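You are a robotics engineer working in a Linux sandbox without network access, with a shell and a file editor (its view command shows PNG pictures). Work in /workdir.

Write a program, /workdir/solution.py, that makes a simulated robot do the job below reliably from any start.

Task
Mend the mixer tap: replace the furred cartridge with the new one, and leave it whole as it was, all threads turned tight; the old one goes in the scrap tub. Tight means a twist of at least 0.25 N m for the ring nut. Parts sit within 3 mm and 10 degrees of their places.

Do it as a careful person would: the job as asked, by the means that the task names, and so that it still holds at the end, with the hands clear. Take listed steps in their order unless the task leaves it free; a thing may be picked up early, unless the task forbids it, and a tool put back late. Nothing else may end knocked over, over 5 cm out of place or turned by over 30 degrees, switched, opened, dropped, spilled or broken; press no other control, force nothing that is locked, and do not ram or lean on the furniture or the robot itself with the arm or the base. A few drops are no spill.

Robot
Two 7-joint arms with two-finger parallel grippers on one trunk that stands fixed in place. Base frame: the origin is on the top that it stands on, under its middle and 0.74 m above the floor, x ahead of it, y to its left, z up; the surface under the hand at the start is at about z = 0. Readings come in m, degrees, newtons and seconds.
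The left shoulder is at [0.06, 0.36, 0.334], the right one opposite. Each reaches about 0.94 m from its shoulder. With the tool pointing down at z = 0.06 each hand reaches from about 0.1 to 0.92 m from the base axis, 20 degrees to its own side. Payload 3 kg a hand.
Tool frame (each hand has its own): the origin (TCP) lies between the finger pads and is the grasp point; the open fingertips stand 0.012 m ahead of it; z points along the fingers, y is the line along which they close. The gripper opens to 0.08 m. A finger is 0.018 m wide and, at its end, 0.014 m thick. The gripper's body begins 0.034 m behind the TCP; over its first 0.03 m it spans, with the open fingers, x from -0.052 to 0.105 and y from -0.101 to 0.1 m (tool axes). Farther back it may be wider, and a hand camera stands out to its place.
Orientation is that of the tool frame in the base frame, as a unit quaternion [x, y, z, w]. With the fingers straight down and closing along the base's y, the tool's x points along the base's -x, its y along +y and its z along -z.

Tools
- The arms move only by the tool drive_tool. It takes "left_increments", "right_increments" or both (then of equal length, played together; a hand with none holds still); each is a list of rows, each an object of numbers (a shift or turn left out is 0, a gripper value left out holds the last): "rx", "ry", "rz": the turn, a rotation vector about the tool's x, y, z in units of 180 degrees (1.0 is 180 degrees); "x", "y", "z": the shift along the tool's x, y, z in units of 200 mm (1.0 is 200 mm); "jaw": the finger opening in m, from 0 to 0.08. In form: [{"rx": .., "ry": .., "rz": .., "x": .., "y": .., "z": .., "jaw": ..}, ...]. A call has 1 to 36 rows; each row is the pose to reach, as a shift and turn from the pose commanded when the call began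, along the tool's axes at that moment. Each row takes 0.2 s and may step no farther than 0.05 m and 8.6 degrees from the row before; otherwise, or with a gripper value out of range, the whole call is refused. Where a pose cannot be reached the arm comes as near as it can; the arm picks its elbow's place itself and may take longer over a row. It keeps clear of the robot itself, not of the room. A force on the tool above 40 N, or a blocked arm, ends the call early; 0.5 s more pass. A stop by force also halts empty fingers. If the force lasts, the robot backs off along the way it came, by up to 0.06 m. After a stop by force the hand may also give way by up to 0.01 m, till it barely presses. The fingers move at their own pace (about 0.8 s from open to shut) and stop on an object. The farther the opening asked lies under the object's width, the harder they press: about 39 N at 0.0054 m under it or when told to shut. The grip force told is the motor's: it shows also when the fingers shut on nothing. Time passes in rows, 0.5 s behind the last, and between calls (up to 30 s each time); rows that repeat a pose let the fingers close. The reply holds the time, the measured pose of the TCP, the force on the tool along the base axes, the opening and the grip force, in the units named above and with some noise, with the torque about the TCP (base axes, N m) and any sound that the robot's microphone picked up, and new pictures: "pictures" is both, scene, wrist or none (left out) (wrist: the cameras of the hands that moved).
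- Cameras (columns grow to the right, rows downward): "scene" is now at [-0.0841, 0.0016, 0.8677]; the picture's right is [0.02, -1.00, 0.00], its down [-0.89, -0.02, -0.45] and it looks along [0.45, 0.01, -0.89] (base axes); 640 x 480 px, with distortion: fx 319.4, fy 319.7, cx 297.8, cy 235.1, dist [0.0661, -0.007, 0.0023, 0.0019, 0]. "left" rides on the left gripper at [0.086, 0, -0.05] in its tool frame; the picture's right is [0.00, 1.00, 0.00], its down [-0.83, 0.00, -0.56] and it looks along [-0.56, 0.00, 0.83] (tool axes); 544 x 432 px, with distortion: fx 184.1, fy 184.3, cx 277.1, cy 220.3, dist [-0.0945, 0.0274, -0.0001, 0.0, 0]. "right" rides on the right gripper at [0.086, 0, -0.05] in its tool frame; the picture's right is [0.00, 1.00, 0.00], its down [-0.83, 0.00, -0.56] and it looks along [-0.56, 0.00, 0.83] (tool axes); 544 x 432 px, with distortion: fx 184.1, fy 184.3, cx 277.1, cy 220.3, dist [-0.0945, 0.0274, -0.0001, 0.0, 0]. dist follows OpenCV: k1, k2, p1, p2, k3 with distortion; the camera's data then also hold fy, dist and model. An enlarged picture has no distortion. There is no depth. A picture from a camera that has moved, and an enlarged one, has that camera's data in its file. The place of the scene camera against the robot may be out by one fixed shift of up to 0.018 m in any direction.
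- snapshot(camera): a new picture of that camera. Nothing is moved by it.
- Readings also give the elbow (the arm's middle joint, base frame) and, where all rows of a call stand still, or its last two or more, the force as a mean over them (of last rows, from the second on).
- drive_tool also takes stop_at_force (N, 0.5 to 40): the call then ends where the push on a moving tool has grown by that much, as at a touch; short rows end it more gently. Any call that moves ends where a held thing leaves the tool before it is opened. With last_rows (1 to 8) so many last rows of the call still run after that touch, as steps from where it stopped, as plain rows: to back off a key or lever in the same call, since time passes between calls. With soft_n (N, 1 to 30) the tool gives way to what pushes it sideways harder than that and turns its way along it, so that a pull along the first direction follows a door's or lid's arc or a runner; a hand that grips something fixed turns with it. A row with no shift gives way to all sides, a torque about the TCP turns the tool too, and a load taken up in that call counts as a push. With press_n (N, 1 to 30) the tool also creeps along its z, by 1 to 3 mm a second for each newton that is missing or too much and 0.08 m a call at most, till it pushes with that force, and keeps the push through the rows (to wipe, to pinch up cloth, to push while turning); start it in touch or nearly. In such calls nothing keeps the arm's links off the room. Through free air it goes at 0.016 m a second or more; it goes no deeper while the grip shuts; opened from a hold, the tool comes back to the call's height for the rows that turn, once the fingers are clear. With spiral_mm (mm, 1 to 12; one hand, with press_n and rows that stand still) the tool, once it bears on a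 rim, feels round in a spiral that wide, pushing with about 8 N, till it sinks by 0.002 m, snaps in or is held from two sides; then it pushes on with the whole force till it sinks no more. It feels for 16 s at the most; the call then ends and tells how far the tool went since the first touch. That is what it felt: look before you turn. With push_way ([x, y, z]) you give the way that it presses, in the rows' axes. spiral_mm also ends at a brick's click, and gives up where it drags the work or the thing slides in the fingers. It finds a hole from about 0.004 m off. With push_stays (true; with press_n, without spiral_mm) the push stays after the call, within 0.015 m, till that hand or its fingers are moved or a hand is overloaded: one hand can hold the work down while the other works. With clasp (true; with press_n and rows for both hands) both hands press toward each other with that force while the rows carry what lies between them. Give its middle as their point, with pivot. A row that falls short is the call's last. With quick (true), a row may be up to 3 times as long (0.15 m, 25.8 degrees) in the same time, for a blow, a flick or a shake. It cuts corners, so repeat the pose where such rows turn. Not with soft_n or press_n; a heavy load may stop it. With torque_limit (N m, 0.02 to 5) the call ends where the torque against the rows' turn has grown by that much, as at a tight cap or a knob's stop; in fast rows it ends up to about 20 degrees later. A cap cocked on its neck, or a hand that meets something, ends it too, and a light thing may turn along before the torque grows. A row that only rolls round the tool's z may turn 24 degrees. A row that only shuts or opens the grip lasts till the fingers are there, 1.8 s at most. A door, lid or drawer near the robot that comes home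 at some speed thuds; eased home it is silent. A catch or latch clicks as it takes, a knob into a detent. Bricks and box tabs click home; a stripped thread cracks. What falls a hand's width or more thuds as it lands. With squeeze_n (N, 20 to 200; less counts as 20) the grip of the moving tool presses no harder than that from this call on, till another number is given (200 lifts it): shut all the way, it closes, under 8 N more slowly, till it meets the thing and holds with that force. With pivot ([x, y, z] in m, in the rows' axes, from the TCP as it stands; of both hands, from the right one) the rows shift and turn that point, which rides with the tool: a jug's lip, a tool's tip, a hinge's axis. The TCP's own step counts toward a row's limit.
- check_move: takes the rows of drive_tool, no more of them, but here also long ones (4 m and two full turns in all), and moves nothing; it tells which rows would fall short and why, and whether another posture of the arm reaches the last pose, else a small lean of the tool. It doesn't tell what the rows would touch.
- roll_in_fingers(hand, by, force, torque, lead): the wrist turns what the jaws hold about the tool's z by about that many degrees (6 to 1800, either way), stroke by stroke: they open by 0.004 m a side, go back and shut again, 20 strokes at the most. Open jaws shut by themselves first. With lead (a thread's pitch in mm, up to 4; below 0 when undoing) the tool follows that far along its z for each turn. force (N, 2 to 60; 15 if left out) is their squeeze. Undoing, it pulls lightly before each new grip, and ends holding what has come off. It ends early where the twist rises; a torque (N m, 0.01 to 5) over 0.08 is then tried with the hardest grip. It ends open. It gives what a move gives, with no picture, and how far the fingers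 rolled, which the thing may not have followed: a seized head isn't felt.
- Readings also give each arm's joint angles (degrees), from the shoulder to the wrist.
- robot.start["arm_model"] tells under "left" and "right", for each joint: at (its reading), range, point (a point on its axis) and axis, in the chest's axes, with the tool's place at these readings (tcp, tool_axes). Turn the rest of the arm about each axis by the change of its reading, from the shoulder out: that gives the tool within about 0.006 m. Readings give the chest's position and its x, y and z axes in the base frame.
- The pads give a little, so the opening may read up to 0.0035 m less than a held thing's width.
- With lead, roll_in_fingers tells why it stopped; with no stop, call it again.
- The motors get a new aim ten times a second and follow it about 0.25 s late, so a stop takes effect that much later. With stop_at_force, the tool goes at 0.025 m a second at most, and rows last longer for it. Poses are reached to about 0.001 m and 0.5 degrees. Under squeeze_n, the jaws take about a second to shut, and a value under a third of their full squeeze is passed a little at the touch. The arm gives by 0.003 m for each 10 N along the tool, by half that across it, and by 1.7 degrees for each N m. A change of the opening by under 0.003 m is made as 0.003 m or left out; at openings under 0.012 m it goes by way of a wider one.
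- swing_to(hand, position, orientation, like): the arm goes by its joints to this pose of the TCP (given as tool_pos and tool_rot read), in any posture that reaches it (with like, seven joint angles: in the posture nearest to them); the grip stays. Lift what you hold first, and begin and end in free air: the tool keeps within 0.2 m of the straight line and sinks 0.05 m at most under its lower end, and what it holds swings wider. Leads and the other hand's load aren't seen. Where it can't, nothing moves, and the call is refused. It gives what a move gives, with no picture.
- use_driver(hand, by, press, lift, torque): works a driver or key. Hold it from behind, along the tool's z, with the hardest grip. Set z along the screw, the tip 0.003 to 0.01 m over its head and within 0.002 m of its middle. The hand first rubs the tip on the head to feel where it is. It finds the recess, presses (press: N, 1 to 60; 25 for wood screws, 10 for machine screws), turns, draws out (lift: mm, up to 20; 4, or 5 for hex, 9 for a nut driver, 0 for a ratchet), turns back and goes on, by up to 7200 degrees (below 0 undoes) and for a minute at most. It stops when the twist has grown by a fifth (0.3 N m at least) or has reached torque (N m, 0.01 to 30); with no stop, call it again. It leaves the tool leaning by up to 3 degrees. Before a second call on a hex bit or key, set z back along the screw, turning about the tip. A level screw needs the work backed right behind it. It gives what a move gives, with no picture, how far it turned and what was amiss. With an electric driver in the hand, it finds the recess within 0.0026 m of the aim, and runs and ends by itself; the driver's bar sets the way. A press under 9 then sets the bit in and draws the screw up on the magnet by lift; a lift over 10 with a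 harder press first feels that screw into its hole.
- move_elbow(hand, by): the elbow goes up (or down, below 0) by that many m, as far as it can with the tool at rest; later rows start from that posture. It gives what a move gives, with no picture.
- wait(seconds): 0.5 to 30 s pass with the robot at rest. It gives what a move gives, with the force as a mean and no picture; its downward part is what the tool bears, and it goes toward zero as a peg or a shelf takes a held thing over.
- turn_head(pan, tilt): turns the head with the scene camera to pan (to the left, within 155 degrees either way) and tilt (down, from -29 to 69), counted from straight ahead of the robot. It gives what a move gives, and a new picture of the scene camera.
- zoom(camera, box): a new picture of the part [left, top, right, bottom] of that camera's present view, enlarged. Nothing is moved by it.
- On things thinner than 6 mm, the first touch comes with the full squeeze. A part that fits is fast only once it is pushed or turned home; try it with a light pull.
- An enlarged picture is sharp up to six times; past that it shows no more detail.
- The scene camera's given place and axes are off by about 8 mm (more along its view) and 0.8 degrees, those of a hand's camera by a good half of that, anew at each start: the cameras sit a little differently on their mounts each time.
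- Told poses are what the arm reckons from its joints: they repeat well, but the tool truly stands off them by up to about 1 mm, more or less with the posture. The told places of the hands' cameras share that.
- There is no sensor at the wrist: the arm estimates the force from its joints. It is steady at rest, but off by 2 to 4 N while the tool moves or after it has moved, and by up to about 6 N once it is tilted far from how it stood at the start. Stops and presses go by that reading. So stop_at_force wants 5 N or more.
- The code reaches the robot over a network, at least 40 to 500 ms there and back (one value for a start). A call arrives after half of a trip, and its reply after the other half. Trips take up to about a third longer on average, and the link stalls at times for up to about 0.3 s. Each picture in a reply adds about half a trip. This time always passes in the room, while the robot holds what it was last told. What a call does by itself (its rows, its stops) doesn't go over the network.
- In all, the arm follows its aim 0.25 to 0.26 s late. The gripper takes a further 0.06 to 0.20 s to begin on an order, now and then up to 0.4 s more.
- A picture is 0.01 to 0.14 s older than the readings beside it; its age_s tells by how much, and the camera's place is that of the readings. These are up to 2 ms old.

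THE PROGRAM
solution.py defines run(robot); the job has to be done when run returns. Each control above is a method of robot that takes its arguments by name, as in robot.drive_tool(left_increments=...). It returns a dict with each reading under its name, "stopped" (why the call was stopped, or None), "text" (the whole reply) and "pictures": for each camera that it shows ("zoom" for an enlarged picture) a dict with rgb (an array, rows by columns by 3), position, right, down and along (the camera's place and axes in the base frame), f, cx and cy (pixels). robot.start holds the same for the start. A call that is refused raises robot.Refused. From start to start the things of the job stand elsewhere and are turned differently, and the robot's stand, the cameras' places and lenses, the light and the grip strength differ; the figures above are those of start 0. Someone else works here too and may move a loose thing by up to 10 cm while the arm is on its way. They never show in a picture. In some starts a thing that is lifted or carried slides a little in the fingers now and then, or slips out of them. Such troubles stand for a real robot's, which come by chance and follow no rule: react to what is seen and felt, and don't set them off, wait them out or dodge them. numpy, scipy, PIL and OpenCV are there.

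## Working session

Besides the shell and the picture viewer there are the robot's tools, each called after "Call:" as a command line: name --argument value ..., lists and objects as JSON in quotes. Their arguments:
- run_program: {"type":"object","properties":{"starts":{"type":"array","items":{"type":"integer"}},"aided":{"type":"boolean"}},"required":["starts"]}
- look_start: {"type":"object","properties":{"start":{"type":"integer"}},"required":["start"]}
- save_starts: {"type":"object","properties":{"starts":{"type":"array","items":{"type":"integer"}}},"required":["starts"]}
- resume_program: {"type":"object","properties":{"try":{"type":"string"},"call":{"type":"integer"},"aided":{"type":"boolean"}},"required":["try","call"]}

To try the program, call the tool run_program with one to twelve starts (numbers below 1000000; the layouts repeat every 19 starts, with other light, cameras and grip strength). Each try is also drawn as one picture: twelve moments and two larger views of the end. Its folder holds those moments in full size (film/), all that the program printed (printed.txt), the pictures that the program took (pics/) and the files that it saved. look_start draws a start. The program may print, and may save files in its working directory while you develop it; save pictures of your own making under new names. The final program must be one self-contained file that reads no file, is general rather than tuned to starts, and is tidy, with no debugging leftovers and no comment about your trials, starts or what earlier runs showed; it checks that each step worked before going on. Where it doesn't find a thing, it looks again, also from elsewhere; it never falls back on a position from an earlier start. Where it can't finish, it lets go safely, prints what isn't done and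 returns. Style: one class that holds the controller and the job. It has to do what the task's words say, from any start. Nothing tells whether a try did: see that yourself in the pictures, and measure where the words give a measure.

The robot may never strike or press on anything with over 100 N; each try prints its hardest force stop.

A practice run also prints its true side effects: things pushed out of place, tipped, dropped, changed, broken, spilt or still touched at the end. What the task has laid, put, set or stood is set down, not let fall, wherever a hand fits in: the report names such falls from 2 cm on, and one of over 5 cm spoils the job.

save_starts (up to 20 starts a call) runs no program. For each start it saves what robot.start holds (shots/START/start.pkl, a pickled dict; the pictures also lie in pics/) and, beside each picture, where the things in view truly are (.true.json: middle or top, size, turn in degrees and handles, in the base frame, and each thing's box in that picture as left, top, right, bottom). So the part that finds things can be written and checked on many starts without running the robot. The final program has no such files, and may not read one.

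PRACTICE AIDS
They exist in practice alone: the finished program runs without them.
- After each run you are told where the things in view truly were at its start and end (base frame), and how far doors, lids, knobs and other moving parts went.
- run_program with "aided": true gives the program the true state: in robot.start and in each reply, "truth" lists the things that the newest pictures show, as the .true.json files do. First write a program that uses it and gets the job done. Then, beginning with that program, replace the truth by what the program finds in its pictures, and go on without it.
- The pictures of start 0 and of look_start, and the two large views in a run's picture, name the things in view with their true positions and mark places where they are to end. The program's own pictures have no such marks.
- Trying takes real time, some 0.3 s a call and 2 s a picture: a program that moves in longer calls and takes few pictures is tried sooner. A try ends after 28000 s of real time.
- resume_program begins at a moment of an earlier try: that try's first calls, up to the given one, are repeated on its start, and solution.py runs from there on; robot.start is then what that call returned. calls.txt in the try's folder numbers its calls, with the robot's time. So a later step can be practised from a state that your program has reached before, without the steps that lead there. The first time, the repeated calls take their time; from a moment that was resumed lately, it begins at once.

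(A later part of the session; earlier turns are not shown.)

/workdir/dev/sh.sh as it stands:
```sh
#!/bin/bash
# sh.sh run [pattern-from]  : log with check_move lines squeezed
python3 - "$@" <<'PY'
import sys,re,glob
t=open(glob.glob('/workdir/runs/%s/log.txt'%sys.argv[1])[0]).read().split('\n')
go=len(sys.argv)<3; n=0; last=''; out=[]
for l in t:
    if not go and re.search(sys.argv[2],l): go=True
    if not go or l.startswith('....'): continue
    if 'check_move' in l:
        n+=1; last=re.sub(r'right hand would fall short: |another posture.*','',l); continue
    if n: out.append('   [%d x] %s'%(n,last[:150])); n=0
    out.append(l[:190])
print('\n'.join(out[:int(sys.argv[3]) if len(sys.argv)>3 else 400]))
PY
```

```bash
cd /workdir; dev/sh.sh 051_start237 | cut -c1-220 | head -80; python dev/mk2.py 050_start244 183
```

```text
 231.8 #127 STEP take_off handle
 235.1 #134   sift handle [[0.185, 0.09], [0.42, 0.24], [0.04, -0.165]] [0.52 0.27 0.15] -> [([0.239, 0.091, 0.032], 178)]
 268.8 #142   inspect handle [0.2383 0.0913 0.    ] [0.53 0.61 0.61] q 0.61 at [0.2394 0.0918 0.0317] yaw -178.2 tilt 178.0 | err [ 1.3 -0.4 -0. ] yaw -0 tilt 178
 268.8 #142   LOSE handle ['pick']
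 303.2 #150   inspect handle [0.2388 0.0918 0.    ] [0.53 0.61 0.61] q 0.61 at [0.2391 0.0919 0.0317] yaw -178.2 tilt 178.0 | err [ 1.  -0.3 -0. ] yaw -0 tilt 178
 303.2 #150   neighbours handle ['new cartridge']
 303.2 #150   options handle 0 []
 303.2 #150   grasp handle NO PLAN
 303.2 #150   DRAG handle 1193 [0.2385 0.0918 0.0162] [(-0.048, array([  0.1898,   0.0954,   0.0242, 150.    ,  55.    ]), array([-0.09,  0.  ,  0.  ]), 0.0)]
   [9 x]  303.2 #159       check_move row 3, 4, 5, 6, 7, 8, 9, 10, 11, 12, 13, 14 (row 3: the arm would meet the other arm; short by 0.006 m and 6.0 degrees; 
 347.9 #163       drive_tool stopped in row 22 : force z 0.0249 F [0.3, 0.4, -0.5] w 0.0
 347.9 #163   LOSE handle ['pick']
 355.5 #166   dragged True [  0.1031   0.1184   0.0628 150.2844  55.0093]
   [7 x]  355.5 #173       check_move row 3, 4, 5, 6, 7, 8, 9, 10 (row 3: the arm would meet the robot's body; short by 0.018 m and 7.0 degrees; 
 364.6 #175   POSTURE True drive_tool [-20.9, 24.2, 113.2, 143.2, -53.9, 55.2, -70.2] ['pick']
 367.6 #183   sift handle [[0.16, 0.09], [0.22, 0.09], [0.075, 0.51], [0.32, -0.2]] [0.37 0.55 0.28 0.48] -> [([0.238, 0.091, 0.032], 178), ([0.319, -0.224, 0.023], 90), ([0.167, 0.101, 0.02
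 408.1 #191   inspect handle [0.237  0.0908 0.    ] [0.46 0.56 0.56] q 0.56 at [0.2385 0.0916 0.0317] yaw -177.2 tilt 178.0 | err [ 0.4 -1.2 -0. ] yaw 1 tilt 178
 408.1 #191   neighbours handle ['new cartridge']
 408.1 #191   options handle 0 []
 408.1 #191   grasp handle NO PLAN
 408.1 #191   DRAG handle 1165 [0.238  0.0916 0.0162] [(-0.049, array([  0.1727,   0.129 ,   0.0246,  30.    , -25.    ]), array([-0.09,  0.  ,  0.  ]), 0.08)]
   [1 x]  408.1 #192       check_move row 19, 20, 21, 22, 23, 24, 25 (row 19: the arm would meet the robot's body; short by 0.004 m and 4.0 degrees; no clear p
 446.2 #194   POSTURE False drive_tool [34.1, 6.7, 25.7, 151.0, -48.4, 14.6, 76.0] ['pick']
 456.1 #199   POSTURE True drive_tool [112.0, 34.6, -36.9, 135.6, -62.8, 0.0, 116.0] ['pick']
 456.1 #199       drive_tool stopped in row 21 : force z 0.0252 F [0.3, 0.0, 0.4] w 0.0799
 456.1 #199   LOSE handle ['pick']
 462.3 #201       drive_tool right hand out of reach, approached as far as the arm can: row 23 (row 23: the arm would meet the robot's body; short by 0.003 m and 0.0 degrees) | the right for
Trying again: the arm was stopped on its way: out of reach.
 468.7 #206   POSTURE False drive_tool [87.8, 4.1, -20.5, 126.3, 18.7, 64.7, 37.6] []
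 469.7 #209   sift handle [[0.165, 0.09], [0.075, 0.505]] [0.76] -> [([0.166, 0.091, 0.032], 178)]
   [2 x]  481.0 #215       check_move row 27, 28 (row 27: the arm would meet the other arm; short by 0.021 m and 0.0 degrees; no clear posture reaches the last
 486.9 #219   inspect handle [0.1652 0.0914 0.    ] [0.72 0.68] q 0.72 at [0.1665 0.0918 0.0317] yaw -177.8 tilt 178.0 | err [ 1.4  0.4 -0. ] yaw -1 tilt 178
 486.9 #219   LOSE handle ['pick']
 495.5 #223   inspect handle [0.1659 0.0918 0.    ] [] q 0.72 at [0.1663 0.0917 0.0317] yaw -177.8 tilt 178.0 | err [ 1.2  0.3 -0. ] yaw -1 tilt 178
 495.5 #223   neighbours handle ['new cartridge']
 495.5 #223   options handle 0 []
 495.5 #223   grasp handle NO PLAN
 495.5 #223   DRAG handle 1548 [0.1657 0.0917 0.0162] [(-0.174, array([ 0.1536,  0.1371,  0.0445, 15.    , -0.    ]), array([-0.09,  0.  ,  0.  ]), 0.08)]
 506.6 #225   POSTURE True drive_tool [101.3, 18.0, -20.3, 136.5, 14.4, 26.7, 54.0] ['pick']
 507.6 #226   POSTURE False drive_tool [99.9, 20.6, -18.7, 136.0, 16.4, 24.7, 52.4] ['pick']
 515.8 #230   LOSE handle ['pick']
 524.6 #233   dragged True [ 0.0639  0.1379  0.0773 15.1739  0.038 ]
   [38 x]  524.6 #271       check_move row 32, 33 (row 32: the arm would meet the other arm; short by 0.007 m and 0.0 degrees; no clear posture reaches the last
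 531.8 #276   sift handle [[0.075, 0.09], [0.42, 0.22], [0.475, -0.035]] [0.73] -> [([0.078, 0.092, 0.032], 178)]
 550.5 #286   inspect handle [0.0778 0.0922 0.    ] [0.75 0.72] q 0.72 at [0.079  0.0923 0.0317] yaw -179.2 tilt 178.0 | err [ 0.9 -0.2 -0. ] yaw -0 tilt 178
 550.5 #286   neighbours handle []
 550.5 #286   options handle 70 [[421.123, 0.071, -90.0, -30.0, 0.0], [421.123, 0.071, 90.0, -30.0, 0.0], [461.123, 0.055, 90.0, -30.0, 0.0]]
 550.5 #287   grasp handle [  0.0709 -90.     -30.       0.    ] [  0.0788   0.0923   0.0725  90.7627 -30.    ]
 561.3 #292   look handle q 0.70 at [0.0789 0.0923 0.0318] yaw -179.2 tilt 178.0 | err [ 0.8 -0.2  0.1] yaw -0 tilt 178
 570.8 #300   hold handle q 0.52 seen-grasp [0.1 0.1 0. ] pitch 148.3  err [ 1.8 -0.2 -1.3] yaw -0 tilt 178
   [1 x]  573.7 #304       check_move row 10, 11, 12, 13, 14, 15, 16, 17, 18, 19, 20, 21, 22, 23, 24, 25, 26, 27, 28 (row 10: the arm would meet the robot's bo
 590.3 #311   hold handle q 0.57 seen-grasp [-0.6  0.3  0.7] pitch 148.9  err [-1.8  0.5  0.4] yaw 4 tilt 93
 590.3 #311   SLID 2.0 [-0.2  0.3  0.4] [3.7 0.7 6.4]
 595.7 #318   hold handle q 0.57 seen-grasp [-0.5 -0.   0.3] pitch 149.1  err [-1.7  0.9 -4.1] yaw -83 tilt 91
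 600.8 #320       drive_tool stopped in row 9 : force z 0.0239 F [-2.6, 1.2, 0.0] w 0.0436
 600.8 #320   descend True over 0.2 side [-0.5 -0.1] [  0.46    -0.485    0.0237 -60.      58.9024]
 604.0 #322   LOSE handle ['park']
 613.2 #330   inspect handle [ 0.4535 -0.474   0.    ] [0.45 0.47 0.56] q 0.57 at [ 0.4636 -0.4864  0.0228] yaw -62.1 tilt 90.0 | err [-0.9 -0.6  0.1] yaw -0 tilt 90
 642.2 #331   LOSE handle ['pick']
 651.3 #339   inspect handle [ 0.4564 -0.4727  0.    ] [0.57 0.58 0.58] q 0.58 at [ 0.4638 -0.4865  0.0228] yaw -62.2 tilt 90.0 | err [-0.7 -0.7  0.1] yaw -0 tilt 90
 651.3 #339   options handle 270 [[121.392, 0.07, -180.0, -30.0, 0.0], [161.392, 0.054, -180.0, -30.0, 0.0], [247.318, 0.07, -180.0, -30.0, 0.006]]
 651.3 #340   grasp handle [   0.07 -180.    -30.      0.  ] [  0.4624  -0.4838   0.0855 -62.1937 -30.    ]
 690.1 #345   look handle q 0.61 at [ 0.4637 -0.4865  0.0229] yaw -62.6 tilt 90.0 | err [-0.6 -0.9  0.2] yaw -1 tilt 90
 699.3 #352   hold handle q 0.70 seen-grasp [ 0.1 -0.2  0.1] pitch 59.3  err [-0.8 -0.   0.2] yaw 0 tilt 90
 707.2 #359   hold handle q 0.83 seen-grasp [-0.  -0.2 -0. ] pitch 59.7  err [-1.  -0.4 -0.1] yaw 1 tilt 9
 707.2 #359   SLID 0.6 [-0.1  0.  -0.2] [-0.9 -0.4  0.5]
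 712.4 #361       drive_tool stopped in row 9 : force z 0.0147 F [-1.4, 0.4, 0.5] w 0.045
 712.4 #361   descend True over 0.2 side [-0.7  0.2] [  0.415   -0.5      0.0145 -60.      51.0973]
 715.6 #363   LOSE handle ['park']
 724.9 #371   inspect handle [ 0.4134 -0.4982  0.    ] [0.53 0.52 0.78] q 0.79 at [ 0.4349 -0.4906  0.    ] yaw -117.9 tilt 0.0 | err [-0.  -1.4 -0. ] yaw -1 tilt 0
DONE
real 576 s cpu 307 s

resume 050_start244 at call 183 ('take_off', 'adapter') None ['adapter']
```

Call:
resume_program --try "050_start244" --call 183 --aided true

```text
start 244: the program ran to its end; ended at 414 s after 78 calls; force stops 0; side effects: none; picture: runs/052_start244/film.png
truly, at the start (base frame, m): new cartridge middle [0.256, 0.149, 0.04], turned 145.0 degrees; dome cover middle [0.355, 0.1, 0.135], turned -90.0 degrees; mixer handle middle [0.318, 0.1, 0.174], turned -90.0 degrees; scrap tub top [0.291, -0.177, 0.004], turned -99.0 degrees; leaflet middle [0.54, 0.189, 0.133], turned -83.0 degrees
truly, at the end (base frame, m): new cartridge middle [0.299, 0.183, 0.016], turned 125.0 degrees; stem adapter middle [0.221, 0.077, 0.008], turned 34.0 degrees; dome cover middle [0.355, 0.1, 0.135], turned -90.0 degrees; mixer handle middle [0.174, -0.008, 0.018], turned -60.0 degrees; scrap tub top [0.291, -0.177, 0.004], turned -99.0 degrees; leaflet middle [0.54, 0.189, 0.133], turned -83.0 degrees; scrap tub middle [0.291, -0.177, 0.02], turned -99.0 degrees
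```

```bash
cd /workdir; dev/sh.sh 052_start244 | cut -c1-260 | head -60; tail -5 runs/052_start244/log.txt
```

```text
 272.6 #184 STEP take_off adapter
 277.4 #192   sift adapter [[0.22, 0.075], [0.335, 0.165], [0.435, 0.21], [0.46, 0.01]] [0.58 0.37 0.48 0.28] -> [([0.244, 0.097, -0.0], 0), ([0.307, 0.183, 0.035], 0)]
 289.4 #198   inspect adapter [0.2437 0.0966 0.    ] [0.22] NOT SEEN q 0.22 {'name': 'stem adapter', 'centre': [0.221, 0.077, 0.008], 'size': [0.015, 0.015, 0.016], 'yaw': 34.0, 'tilt': 90, 
 294.0 #202   inspect adapter [0.3075 0.1826 0.    ] [0.58 0.58 0.59] q 0.74 at [0.3144 0.1918 0.0214] yaw -143.3 tilt 96.7 | err [ 87.  110.   12.5] yaw 93 tilt 90
 294.0 #202   LOSE adapter ['pick']
 303.1 #206   inspect adapter [0.308 0.187 0.   ] [0.55 0.55 0.55] q 0.72 at [0.3125 0.1942 0.0228] yaw 36.5 tilt 93.9 | err [ 84.8 112.8  14.2] yaw -87 tilt 90
 303.1 #206   neighbours adapter []
 303.1 #206   options adapter 0 []
 303.1 #206   grasp adapter NO PLAN
 303.1 #206   DRAG adapter 0 [0.3058 0.1898 0.0222] []
 303.1 #206   dragged False [  0.2622   0.2568   0.0892 125.6088   0.    ]
 303.1 #206   options adapter 0 []
 303.1 #206   grasp adapter NO PLAN
 303.1 #206   neighbours adapter []
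Trying again: the fingers cannot get at the adapter.
 315.7 #207   LOSE adapter ['pick']
 318.5 #211   inspect adapter [0.3058 0.1898 0.    ] [] q 0.69 at [0.3123 0.1943 0.0228] yaw 37.2 tilt 93.9 | err [ 84.7 112.8  14.2] yaw -87 tilt 90
 318.5 #211   neighbours adapter []
 318.5 #211   options adapter 0 []
 318.5 #211   grasp adapter NO PLAN
 318.5 #211   DRAG adapter 0 [0.3057 0.1898 0.0222] []
 318.5 #211   dragged False [  0.2596   0.2593   0.0892 125.9073   0.    ]
 318.5 #211   options adapter 0 []
 318.5 #211   grasp adapter NO PLAN
 318.5 #211   neighbours adapter []
Trying again: the fingers cannot get at the adapter.
 325.0 #212   LOSE adapter ['pick']
 327.8 #216   inspect adapter [0.3057 0.1898 0.    ] [] q 0.71 at [0.3122 0.1943 0.0228] yaw 37.3 tilt 93.9 | err [ 84.6 112.8  14.2] yaw -87 tilt 90
 327.8 #216   neighbours adapter []
 327.8 #216   options adapter 0 []
 327.8 #216   grasp adapter NO PLAN
 327.8 #216   DRAG adapter 0 [0.3056 0.1898 0.0222] []
 327.8 #216   dragged False [  0.2595   0.2594   0.0892 125.9201   0.    ]
 327.8 #216   options adapter 0 []
 327.8 #216   grasp adapter NO PLAN
 327.8 #216   neighbours adapter []
Trying again: the fingers cannot get at the adapter.
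 334.6 #217   LOSE adapter ['pick']
 337.4 #221   inspect adapter [0.3056 0.1898 0.    ] [] q 0.72 at [0.3122 0.1942 0.0228] yaw 37.0 tilt 93.9 | err [ 84.6 112.7  14.2] yaw -87 tilt 90
 337.4 #221   neighbours adapter []
 337.4 #221   options adapter 0 []
 337.4 #221   grasp adapter NO PLAN
 337.4 #221   DRAG adapter 0 [0.3056 0.1897 0.0222] []
 337.4 #221   dragged False [  0.2593   0.2593   0.0892 125.9302   0.    ]
 337.4 #221   options adapter 0 []
 337.4 #221   grasp adapter NO PLAN
 337.4 #221   neighbours adapter []
Trying again: the fingers cannot get at the adapter.
 344.7 #222   LOSE adapter ['pick']
 347.5 #226   inspect adapter [0.3056 0.1897 0.    ] [] q 0.67 at [0.3124 0.1942 0.0228] yaw 37.0 tilt 93.9 | err [ 84.8 112.8  14.2] yaw -87 tilt 90
 347.5 #226   neighbours adapter []
 347.5 #226   options adapter 0 []
 347.5 #226   grasp adapter NO PLAN
 347.5 #226   DRAG adapter 0 [0.3058 0.1898 0.0222] []
 347.5 #226   dragged False [  0.2594   0.2592   0.0892 125.9217   0.    ]
 347.5 #226   options adapter 0 []
 347.5 #226   grasp adapter NO PLAN
 347.5 #226   neighbours adapter []
Trying again: the fingers cannot get at the adapter.
 354.2 #227   LOSE adapter ['pick']
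  File "solution.py", line 1226, in get_at
    raise RuntimeError(f'the fingers cannot get at the {name}')
RuntimeError: the fingers cannot get at the adapter

real 155 s cpu 78 s
```

```bash
cd /workdir; cp src/tap_v3.py solution.py; wc -l src/tap.py; sed -n 1,420p src/tap.py
```

```text
1686 src/tap.py
"""Replaces the cartridge of a mixer tap.

The right arm does the work. Lengths are in m and angles in degrees, save in SHAPES (mm). A place is a 4 x 4 frame;
a part's frame lies in its foot, on its axis, with lug or lever toward -x. A pose of the hand is
[x, y, z, yaw, lean], where lean turns it about the level line along which the fingers close.
"""
from contextlib import suppress
from functools import lru_cache
from itertools import product

import cv2
import numpy as np
from scipy import ndimage
from scipy.optimize import least_squares
from scipy.spatial import ConvexHull
from scipy.spatial.transform import Rotation


# ---------------------------------------------------------------- geometry

def frame(position=(0, 0, 0), yaw=0.0, pitch=0.0):
    place = np.eye(4)
    place[:3, :3] = Rotation.from_euler('ZY', [yaw, pitch], degrees=True).as_matrix()
    place[:3, 3] = position
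    return place


def nudge(shift, turn):
    place = frame(shift)
    place[:3, :3] = Rotation.from_rotvec(turn).as_matrix()
    return place


def tool_frame(pose):
    return frame(pose[:3], pose[3], 180 + pose[4])


def apply(place, points):
    return np.asarray(points) @ place[:3, :3].T + place[:3, 3]


def within(place, points):
    return (np.asarray(points) - place[:3, 3]) @ place[:3, :3]


def wrap(angle, period=360):
    return (angle + period / 2) % period - period / 2


def yaw_of(place):
    return np.degrees(np.arctan2(-place[0, 1], place[1, 1]))


def tilt_of(place):
    return np.degrees(np.arccos(np.clip(place[2, 2], -1, 1)))


def bearing(position):
    return np.degrees(np.arctan2(position[1] - SHOULDER[1], position[0] - SHOULDER[0]))


def pose_of(place, near=None):
    """The pose of a tool frame, with its yaw wound to the middle of the wrist's range, or to near."""
    yaw = yaw_of(place)
    along = within(frame(yaw=yaw), place[:3, 2])
    near = bearing(place[:3, 3]) + 58 if near is None else near
    return np.r_[place[:3, 3], near + wrap(yaw - near), np.degrees(np.arctan2(-along[0], -along[2]))]


def raised(pose, by):
    return np.asarray(pose) + [0, 0, by, 0, 0]


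def apart(one, other, per_degree):
    """The distance between poses, with each degree counted as a length."""
    return np.linalg.norm((one - other) * [1, 1, 1, per_degree, per_degree], axis=-1)


def grid(*axes):
    return np.stack(np.meshgrid(*axes, indexing='ij'), -1).reshape(-1, len(axes))


def span(half, step):
    return np.arange(-round(half / step), round(half / step) + 1) * step


def between(start, goals, step, turn):
    """Poses that lead through the goals in even steps."""
    poses = []
    for goal in goals:
        change = np.asarray(goal) - start
        count = max(1, int(np.ceil(max(np.linalg.norm(change[:3]) / step, np.hypot(*change[3:]) / turn) - 1e-6)))
        poses += [start + change * (i + 1) / count for i in range(count)]
        start = poses[-1]
    return poses


def increments(base, poses, jaw=None):
    """Rows for drive_tool that lead from the tool frame base through the poses."""
    rows, last = [], np.zeros(3)
    for pose in poses:
        step = np.linalg.inv(base) @ tool_frame(pose)
        turn = Rotation.from_matrix(step[:3, :3]).as_rotvec() / np.pi
        around = turn - 2 * turn / max(np.linalg.norm(turn), 1e-9)
        last = min(turn, around, key=lambda option: np.linalg.norm(option - last))
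        rows.append(dict(zip(('x', 'y', 'z', 'rx', 'ry', 'rz'), map(float, np.r_[step[:3, 3] / 0.2, last]))))
        if jaw is not None:
            rows[-1]['jaw'] = float(jaw)
    return rows


# ---------------------------------------------------------------- the robot and the things

def lathe(*profile, x=0.0, y=0.0):
    return [(x + r * np.cos(angle), y + r * np.sin(angle), z) for r, z in profile for angle in np.radians(range(0, 360, 10))]


def prism(*profile):
    return [(i * half, j * half, z) for half, z in profile for i in (-1, 1) for j in (-1, 1)]


def slab(half, *profile):
    return [(x, side * half, z) for x, z in profile for side in (-1, 1)]


def cartridge(body, neck):
    return [(body, lathe((17.4, 0), (17.4, 40), (16.7, 41.8))),
            (neck, lathe((12.5, 41.8), (12.5, 56.5), (11.5, 58))),
            (neck, prism((4.5, 58), (4.5, 76.5), (3.5, 79))),
            ('dark', slab(3.5, (-16.5, 31.8), (-20.1, 31.8), (-20.1, 39.5), (-16.5, 39.5)))]


# Each part is a list of convex solids with their tones; a solid with no tone is a hollow in the others.
SHAPES = {
    'old cartridge': cartridge('furred', 'furred'),
    'new cartridge': cartridge('blue', 'white'),
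    'nut': [('brass', lathe((24.3, 0), (24.3, 14.5))),
            (None, lathe((20.6, 0), (20.6, 11.5))), (None, lathe((13, 11.5), (13, 14.5)))],
    'dome': [('chrome', lathe((27.8, 0), (27.9, 26.2), (25, 31.1), (15.4, 34))),
             (None, lathe((25.8, 0), (25.8, 27), (15.3, 34)))],
    'ring': [('red', lathe((12.2, 0), (12.2, 10))),
             (None, lathe((7.85, 0), (6.65, 1.2))), (None, lathe((6.65, 1.2), (6.65, 10)))],
    'adapter': [('white', prism((7.35, 0), (7.35, 11.6))), ('white', prism((7.45, 11.6), (7.45, 13.4), (6.4, 16))),
                (None, prism((4.7, 0), (4.7, 11)))],
    'handle': [('chrome', lathe((23, 0), (23, 28), (20, 31))),
               ('chrome', slab(8, (-19, 30), (-19, 21), (-95, 28), (-95, 35))),
               ('red', lathe((2.5, 31), (2.5, 31.1), x=-8, y=4)), ('blue', lathe((2.5, 31), (2.5, 31.1), x=-8, y=-4)),
               (None, lathe((13, 0), (9, 7)))],
}

# seat: height of the foot on the tap; grip, waist: height over the foot at which it is held, upright and fallen;
# proud: how far over its seat it may first bear; period: the turn after which it looks the same (0: round);
# sway: how far off its foot, and off its side, it may be let go.
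CARTRIDGE = dict(seat=0.0953, height=0.079, width=0.0238, grip=0.058, waist=0.051, proud=0.004, period=360, sway=(13, 12))
PARTS = {
    'old cartridge': CARTRIDGE,
    'new cartridge': CARTRIDGE,
    'nut': dict(seat=0.1268, height=0.0145, width=0.048, grip=0.015, waist=0.007, proud=0.01, period=0, sway=(44, 4)),
    'dome': dict(seat=0.118, height=0.034, width=0.0548, grip=0.025, waist=0.014, proud=0.006, period=0, sway=(32, 12)),
    'ring': dict(seat=0.153, height=0.01, width=0.024, grip=0.013, waist=0.005, proud=0.003, period=0, sway=(44, 15)),
    'adapter': dict(seat=0.163, height=0.016, width=0.0146, grip=0.016, waist=0.008, proud=0.0095, period=90, sway=(25, 20)),
    'handle': dict(seat=0.156, height=0.031, width=0.0458, grip=0.02, waist=0.003, proud=0.007, period=360, sway=(16, 12)),
}
COVERS = ['nut', 'dome', 'ring', 'adapter', 'handle']

# The other things, as boxes (x from, x to, y from, y to, bottom, top) in their own frames.
FIXTURES = {
    'tap': [(-0.051, 0.051, -0.066, 0.066, 0, 0.036), (-0.014, 0.014, -0.087, 0.087, 0, 0.03),
            (-0.124, 0, -0.015, 0.015, 0.05, 0.097), (-0.028, 0.028, -0.028, 0.028, 0, 0.118),
            (-0.022, 0.022, -0.022, 0.022, 0, 0.135)],
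    'tub': [(-0.066, -0.058, -0.066, 0.066, 0, 0.04), (0.058, 0.066, -0.066, 0.066, 0, 0.04),
            (-0.066, 0.066, -0.066, -0.058, 0, 0.04), (-0.066, 0.066, 0.058, 0.066, 0, 0.04)],
    'leaflet': [(-0.0965 + 0.134 * (i / 12) ** 1.5, 0.1, -0.21, 0.21, 0, 0.265 * ((i + 1) / 12) ** 1.5) for i in range(12)],
    'wall': [(0, 1, -2, 2, 0, 2)],
}

SHOULDER, LEFT_SHOULDER = np.array([0.06, -0.36]), np.array([0.06, 0.36])
MOUNT = np.array([[0, -0.8268, -0.5625, 0.0862], [1, 0, 0, 0], [0, -0.5625, 0.8268, -0.05], [0, 0, 0, 1]])
FINGERTIPS = np.array([(-0.009, 0, 0.012), (0.009, 0, 0.012)])
HEELS = np.array([(-0.052, 0, -0.0445), (0.105, 0, -0.043)])
BODY = np.r_[grid(span(0.032, 0.016), np.linspace(-0.101, 0.101, 15), [-0.034]),
             grid(np.linspace(-0.052, 0.105, 12), span(0.025, 0.025), [-0.034]),
             grid([-0.052, 0.052, 0.105], [-0.04, 0.04], [-0.1]), grid([-0.032, 0.032], [-0.101, 0.101], [-0.1]),
             grid(span(0.065, 0.065), span(0.065, 0.065), [-0.14, -0.22, -0.3])]
FOREARM = np.array([(0.16 * np.cos(angle), 0.16 * np.sin(angle), z)
                    for angle in np.radians(range(110, 251, 20)) for z in (0, 0.08)])

CELL = 0.005
CELLS = grid(0.42 + span(0.38, CELL), span(0.56, CELL), [0]).reshape(153, -1, 3)

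# Points over the table to look down from; poses of the hand over the tap (ahead of its axis, height, turn) to measure it.
OUTLOOKS = [(0.3, -0.22), (0.3, 0.08), (0.44, -0.08), (0.32, 0.26), (0.24, -0.06), (0.5, -0.3), (0.45, 0.24)]
VIEWPOINTS = [(0, 0.28, 0), (0, 0.22, 0), (0.06, 0.23, 0), (0, 0.22, 90), (0.06, 0.23, 90), (0, 0.22, 180), (0, 0.27, 180)]

# The freedoms of a fit (rows of shift and turn), and grades of its score.
FREE = np.eye(6)
UPRIGHT, LEVEL = FREE[[0, 1, 2, 5]], FREE[[0, 1, 5]]
FAINT, FAIR, GOOD, SURE = 0.33, 0.42, 0.52, 0.65


@lru_cache(maxsize=None)
def model(name):
    """A part's solids (sign, planes), its edge points (point, way, the normals on both sides) and toned points."""
    hulls = [(tone, ConvexHull(np.array(solid) / 1000)) for tone, solid in SHAPES[name]]
    solids = [(1 if tone else -1, np.unique(hull.equations.round(7), axis=0)) for tone, hull in hulls]
    edges, spots = [], []
    chance = np.random.default_rng(0)
    for tone, hull in hulls:
        normals, triangles = hull.equations[:, :3], hull.points[hull.simplices]
        for (one, corner), other in np.ndenumerate(hull.neighbors):
            start, end = np.delete(triangles[one], corner, 0)
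            mouth = start[2] == end[2] and not 1e-6 < start[2] < PARTS[name]['height'] - 1e-6
            if other > one and normals[one] @ normals[other] < 0.9999 and (tone or mouth):
                length = np.linalg.norm(end - start)
                count = int(length / 0.0015 + chance.random())
                sides = normals[one], normals[other] if tone else -normals[one]
                edges += [(start + (end - start) * (i + 0.5) / count, (end - start) / length, *sides) for i in range(count)]
        if tone:
            area = np.linalg.norm(np.cross(triangles[:, 1] - triangles[:, 0], triangles[:, 2] - triangles[:, 0]), axis=1)
            picked = triangles[chance.choice(len(area), 120, p=area / area.sum())]
            points = (chance.dirichlet([1, 1, 1], 120)[..., None] * picked).sum(1)
            for planes in (planes for sign, planes in solids if sign < 0):
                points = points[(points @ planes[:, :3].T + planes[:, 3]).max(1) > 0.0003]
            spots.append((tone, points))
    return solids, np.array(edges), spots


@lru_cache(maxsize=None)
def outline(name):
    """Points that trace a part's outside."""
    solids = [np.array(solid) / 1000 for tone, solid in SHAPES[name] if tone]
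    return np.concatenate([solid[::3] if len(solid) > 30 else np.linspace(solid, solid[::-1], 4).reshape(-1, 3)
                           for solid in solids])


def centre_of(name, place):
    return apply(place, (0, 0, PARTS[name]['height'] / 2))


def turned(name, place, turn):
    """The place turned about the part's centre by a rotation vector in degrees."""
    centre = centre_of(name, place)
    return nudge(centre, np.radians(turn)) @ frame(-centre) @ place


def box_round(name, place):
    """An upright box round a part, and its frame."""
    points = apply(place, outline(name))
    middle, sides, yaw = cv2.minAreaRect((points[:, :2] * 1000).astype(np.float32))
    x, y = np.array(sides) / 2000
    return frame(np.r_[middle, 0] / 1000, yaw), (-x, x, -y, y, points[:, 2].min(), points[:, 2].max())


def lowered(name, place, point):
    """The place, shifted so that the part touches a level top with its centre over a point of that."""
    return frame(point - np.r_[centre_of(name, place)[:2], apply(place, outline(name))[:, 2].min()]) @ place


def rests(name, point):
    """The places in which a part can lie still on a level top at a point, grouped by attitude."""
    attitudes = [(0, 0), (90, 0)] if PARTS[name] is CARTRIDGE else [(0, 0), (180, 0), (90, 0)]
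    if name == 'handle':
        attitudes = [(0, 0), (-21.5, 0), (178, 0), (90, 99), (90, -99)]
    groups = []
    for pitch, spin in attitudes:
        yaws = range(0, 360 if pitch == 90 else PARTS[name]['period'] or 1, 6 if name == 'handle' else 10)
        groups.append([lowered(name, frame(yaw=yaw, pitch=pitch) @ frame(yaw=spin), point) for yaw in yaws])
    return groups


def tilts(step):
    """Rotation vectors, about a step apart, that tip an upright axis every way."""
    return [apply(frame(yaw=heading), (tilt, 0, 0)) for tilt in range(0, 181, step)
            for heading in np.arange(0, 360, step / max(np.sin(np.radians(tilt)), 0.02))]


def crest(name, place):
    """Points on which a part can be pressed without squirting away: over its centre, and on its highest faces."""
    points = apply(place, np.concatenate([outline(name), *(points for _, points in model(name)[2])]))
    near = np.linalg.norm((points[:, None] - points)[..., :2], axis=-1) < 0.02
    tops = points[points[:, 2] > np.where(near, points[:, 2], 0).max(1) - 0.003]
    _, spread = np.unique((tops[:, :2] / 0.008).round(), axis=0, return_index=True)
    return np.r_[[np.r_[centre_of(name, place)[:2], points[:, 2].max()]], tops[spread]]


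def squeezed(name, grasp):
    """A part's place in the tool frame once the fingers have squared it, by its sides or its ends, and their opening."""
    axis, by_ends = grasp[:3, 2], abs(grasp[1, 2]) > 0.72
    square = axis * ([0, 1, 0] if by_ends else [1, 0, 1])
    held_at = apply(grasp, (0, 0, PARTS[name]['height'] / 2 if by_ends else PARTS[name]['waist']))
    turn = Rotation.align_vectors([square], [axis])[0].as_rotvec()
    return nudge(held_at * [1, 0, 1], turn) @ frame(-held_at) @ grasp, PARTS[name]['height' if by_ends else 'width']


def landings(name, grasp):
    """The ways to set a held part down, first that which leaves it most nearly upright: the hand's lean and height over
    the top, the quarter turns that the part then still lacks, and a cost. The old cartridge is laid as it comes."""
    leans = np.arange(-33, 72, 3) + np.degrees(np.arctan2(grasp[0, 2], -grasp[2, 2])) % 3
    ups = np.c_[np.sin(np.radians(leans)), 0 * leans, -np.cos(np.radians(leans))]
    heights = -(ups @ np.r_[apply(grasp, outline(name)), FINGERTIPS].T).min(1)
    tilt = np.degrees(np.arccos(np.clip(ups @ grasp[:3, 2], -1, 1)))
    lacking = np.round(tilt / 90)
    off = abs(tilt - np.where(lacking == 1, 90 if name == 'nut' else 86, 90 * lacking))
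    costs = abs(leans) / 2 + off + 1000 * (heights + ups @ centre_of(name, grasp))
    costs += 300 * lacking * (name != 'old cartridge')
    costs += 1000 * (off > np.where(lacking == 0, *PARTS[name]['sway'])) + 1e4 * (heights + (ups @ HEELS.T).min(1) < 0.002)
    return np.c_[leans, heights, lacking, costs][np.argsort(costs, kind='stable')]


def range_from(point):
    """Each table cell's distance from a point."""
    return np.linalg.norm(CELLS[..., :2] - point, axis=-1)


def at_ease(pose):
    """Whether the wrist is within its turn and not cramped against the shoulder."""
    wrist = apply(tool_frame(pose), (0, 0, -0.21))
    return -86 < pose[3] - bearing(pose) < 200 and np.linalg.norm(wrist[:2] - SHOULDER) > 0.3


# ---------------------------------------------------------------- pictures

def as_picture(shot, camera=None):
    if camera is None:
        camera = frame(shot['position'])
        camera[:3, :3] = np.array([shot['right'], shot['down'], shot['along']]).T
    return dict(rgb=shot['rgb'], camera=camera, focal=np.array([shot['f'], shot.get('fy', shot['f'])]),
                middle=np.array([shot['cx'], shot['cy']]), dist=shot.get('dist'))


def project(picture, points):
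    seen = within(picture['camera'], points)
    flat = seen[..., :2] / np.maximum(seen[..., 2:], 1e-3)
    if picture['dist'] is not None:
        square = np.minimum((flat ** 2).sum(-1, keepdims=True), 4)
        flat = flat * (1 + picture['dist'][0] * square + picture['dist'][1] * square ** 2)
    return flat * picture['focal'] + picture['middle']


def scale_at(picture, place):
    """Pixels per m at a place."""
    return picture['focal'][0] / max(within(picture['camera'], place[:3, 3])[2], 0.03)


def sample(image, pixels):
    """The image's values at the pixels; zero outside it."""
    flat = pixels.reshape(-1, 2).clip(-9, 9999).astype(np.float32)
    rows = np.pad(flat, ((0, 1024 - len(flat) % 1024), (0, 0))).reshape(-1, 1024, 2)
    values = cv2.remap(image, rows, None, cv2.INTER_LINEAR)
    return values.reshape(-1, *image.shape[2:])[:len(flat)].reshape(pixels.shape[:-1] + image.shape[2:])


def ramp(value, zero, one):
    return np.clip((value - zero) / (one - zero), 0, 1).astype(np.float32)


def light_of(picture):
    return np.log(cv2.GaussianBlur(picture['rgb'].astype(np.float32), (0, 0), 0.8) + 8)


def table_colour(picture):
    seen = sample(light_of(picture), project(picture, grid(np.arange(0.12, 0.42, 0.01), span(0.3, 0.01), [0])))
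    return np.median(seen[seen[:, 0] > 0], 0)


def tones(picture):
    """How well each pixel fits each tone, judged against the table's colour, which takes out the camera's cast."""
    if 'tones' not in picture:
        red, green, blue = np.moveaxis(light_of(picture) - picture['table'], -1, 0)
        warm, cool = red - green, blue - red
        neutral = ramp(cool, 0.04, 0.09) * ramp(cool, 0.4, 0.3)
        grain = cv2.blur(abs(green - cv2.GaussianBlur(green, (0, 0), 2)), (3, 3))
        smooth = ramp(green, -1.1, -0.8) * ramp(grain, 0.05, 0.025)
        mottle = np.sqrt(cv2.cornerMinEigenVal(cv2.GaussianBlur(green, (0, 0), 1), 13).clip(0))
        picture['tones'] = dict(
            table=ramp(abs(cool), 0.09, 0.04),
            bare=ramp(abs(cool), 0.11, 0.06) * ramp(abs(warm), 0.09, 0.05) * smooth,
            wood=ramp(warm, 0.06, 0.14) * ramp(green - blue, 0.02, 0.08) * ramp(warm, 0.5, 0.35),
            grey=ramp(cool, 0.09, 0.15) * ramp(cool, 0.4, 0.3) * ramp(green, -0.05, -0.25),
            pale=ramp(cool, 0.04, 0.09),
            blue=ramp(cool, 0.25, 0.45),
            red=ramp(warm, 0.35, 0.55),
            dark=ramp(green, -0.5, -0.8),
            brass=ramp(cool, -0.4, -0.6) * ramp(warm, 0.45, 0.3),
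            white=ramp(cool - 0.15 * green.clip(None, 0), 0.04, 0.09) * ramp(cool, 0.4, 0.3) * ramp(green, -0.7, -0.45),
            chrome=np.maximum(neutral, 0.4 * ramp(abs(cool), 0.1, 0.05)),
            furred=ramp(mottle, 0.008, 0.02) * ramp(cv2.blur(warm, (9, 9)), -0.015, 0.015) * ramp(warm, 0.3, 0.2))
    return picture['tones']


def template(name):
    """Where a large thing shows which tone: (tone, points, weight)."""
    def rim(x, y, z):
        return np.r_[grid([-x, x], span(y, y / 4), [z]), grid(span(x, x / 4), [-y, y], [z])]

    def page(ups, acrosses):
        return np.array([(-0.0965 + 0.134 * up, across, 0.265 * up) for up in ups for across in acrosses])

    if name == 'tub':
        return [('grey', rim(0.057, 0.057, 0.035), 0.4), ('grey', rim(0.035, 0.035, 0.02), 0.3),
                ('table', rim(0.082, 0.082, 0.02), 0.3)]
    if name == 'tap':
        return [('wood', rim(0.043, 0.058, 0.035), 0.5), ('wood', rim(0.03, 0.045, 0.035), 0.3),
                ('table', rim(0.068, 0.083, 0.02), 0.3)]
    ups = np.linspace(0.1, 0.6, 8)
    return [('pale', np.r_[page([0.03], span(0.2, 0.02)), page(ups, [-0.2, 0.2])], 0.4),
            ('table', np.r_[grid([-0.105], span(0.2, 0.02), [0]), page(ups, [-0.22, 0.22])], 0.4),
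            ('pale', page(np.linspace(0.1, 0.9, 6), np.linspace(-0.16, 0.16, 6)), 0.24)]


def spot(picture, name, centre, reach):
    """The best score and place of a large thing's template within reach of a centre."""
    def match(centres, yaw):
        seen = ((tone, project(picture, centres[:, None] + apply(frame(yaw=yaw), points)), weight)
                for tone, points, weight in template(name))
        return sum(weight * sample(tones(picture)[tone], pixels).mean(1) for tone, pixels, weight in seen)

    place = frame(centre)
    coarse = (span(reach[0], 0.012), span(reach[1], 0.012), span(45, 5 if name == 'leaflet' else 15))
    for xs, ys, yaws in (coarse, (span(0.021, 0.003), span(0.021, 0.003), span(9, 1.5))):
```

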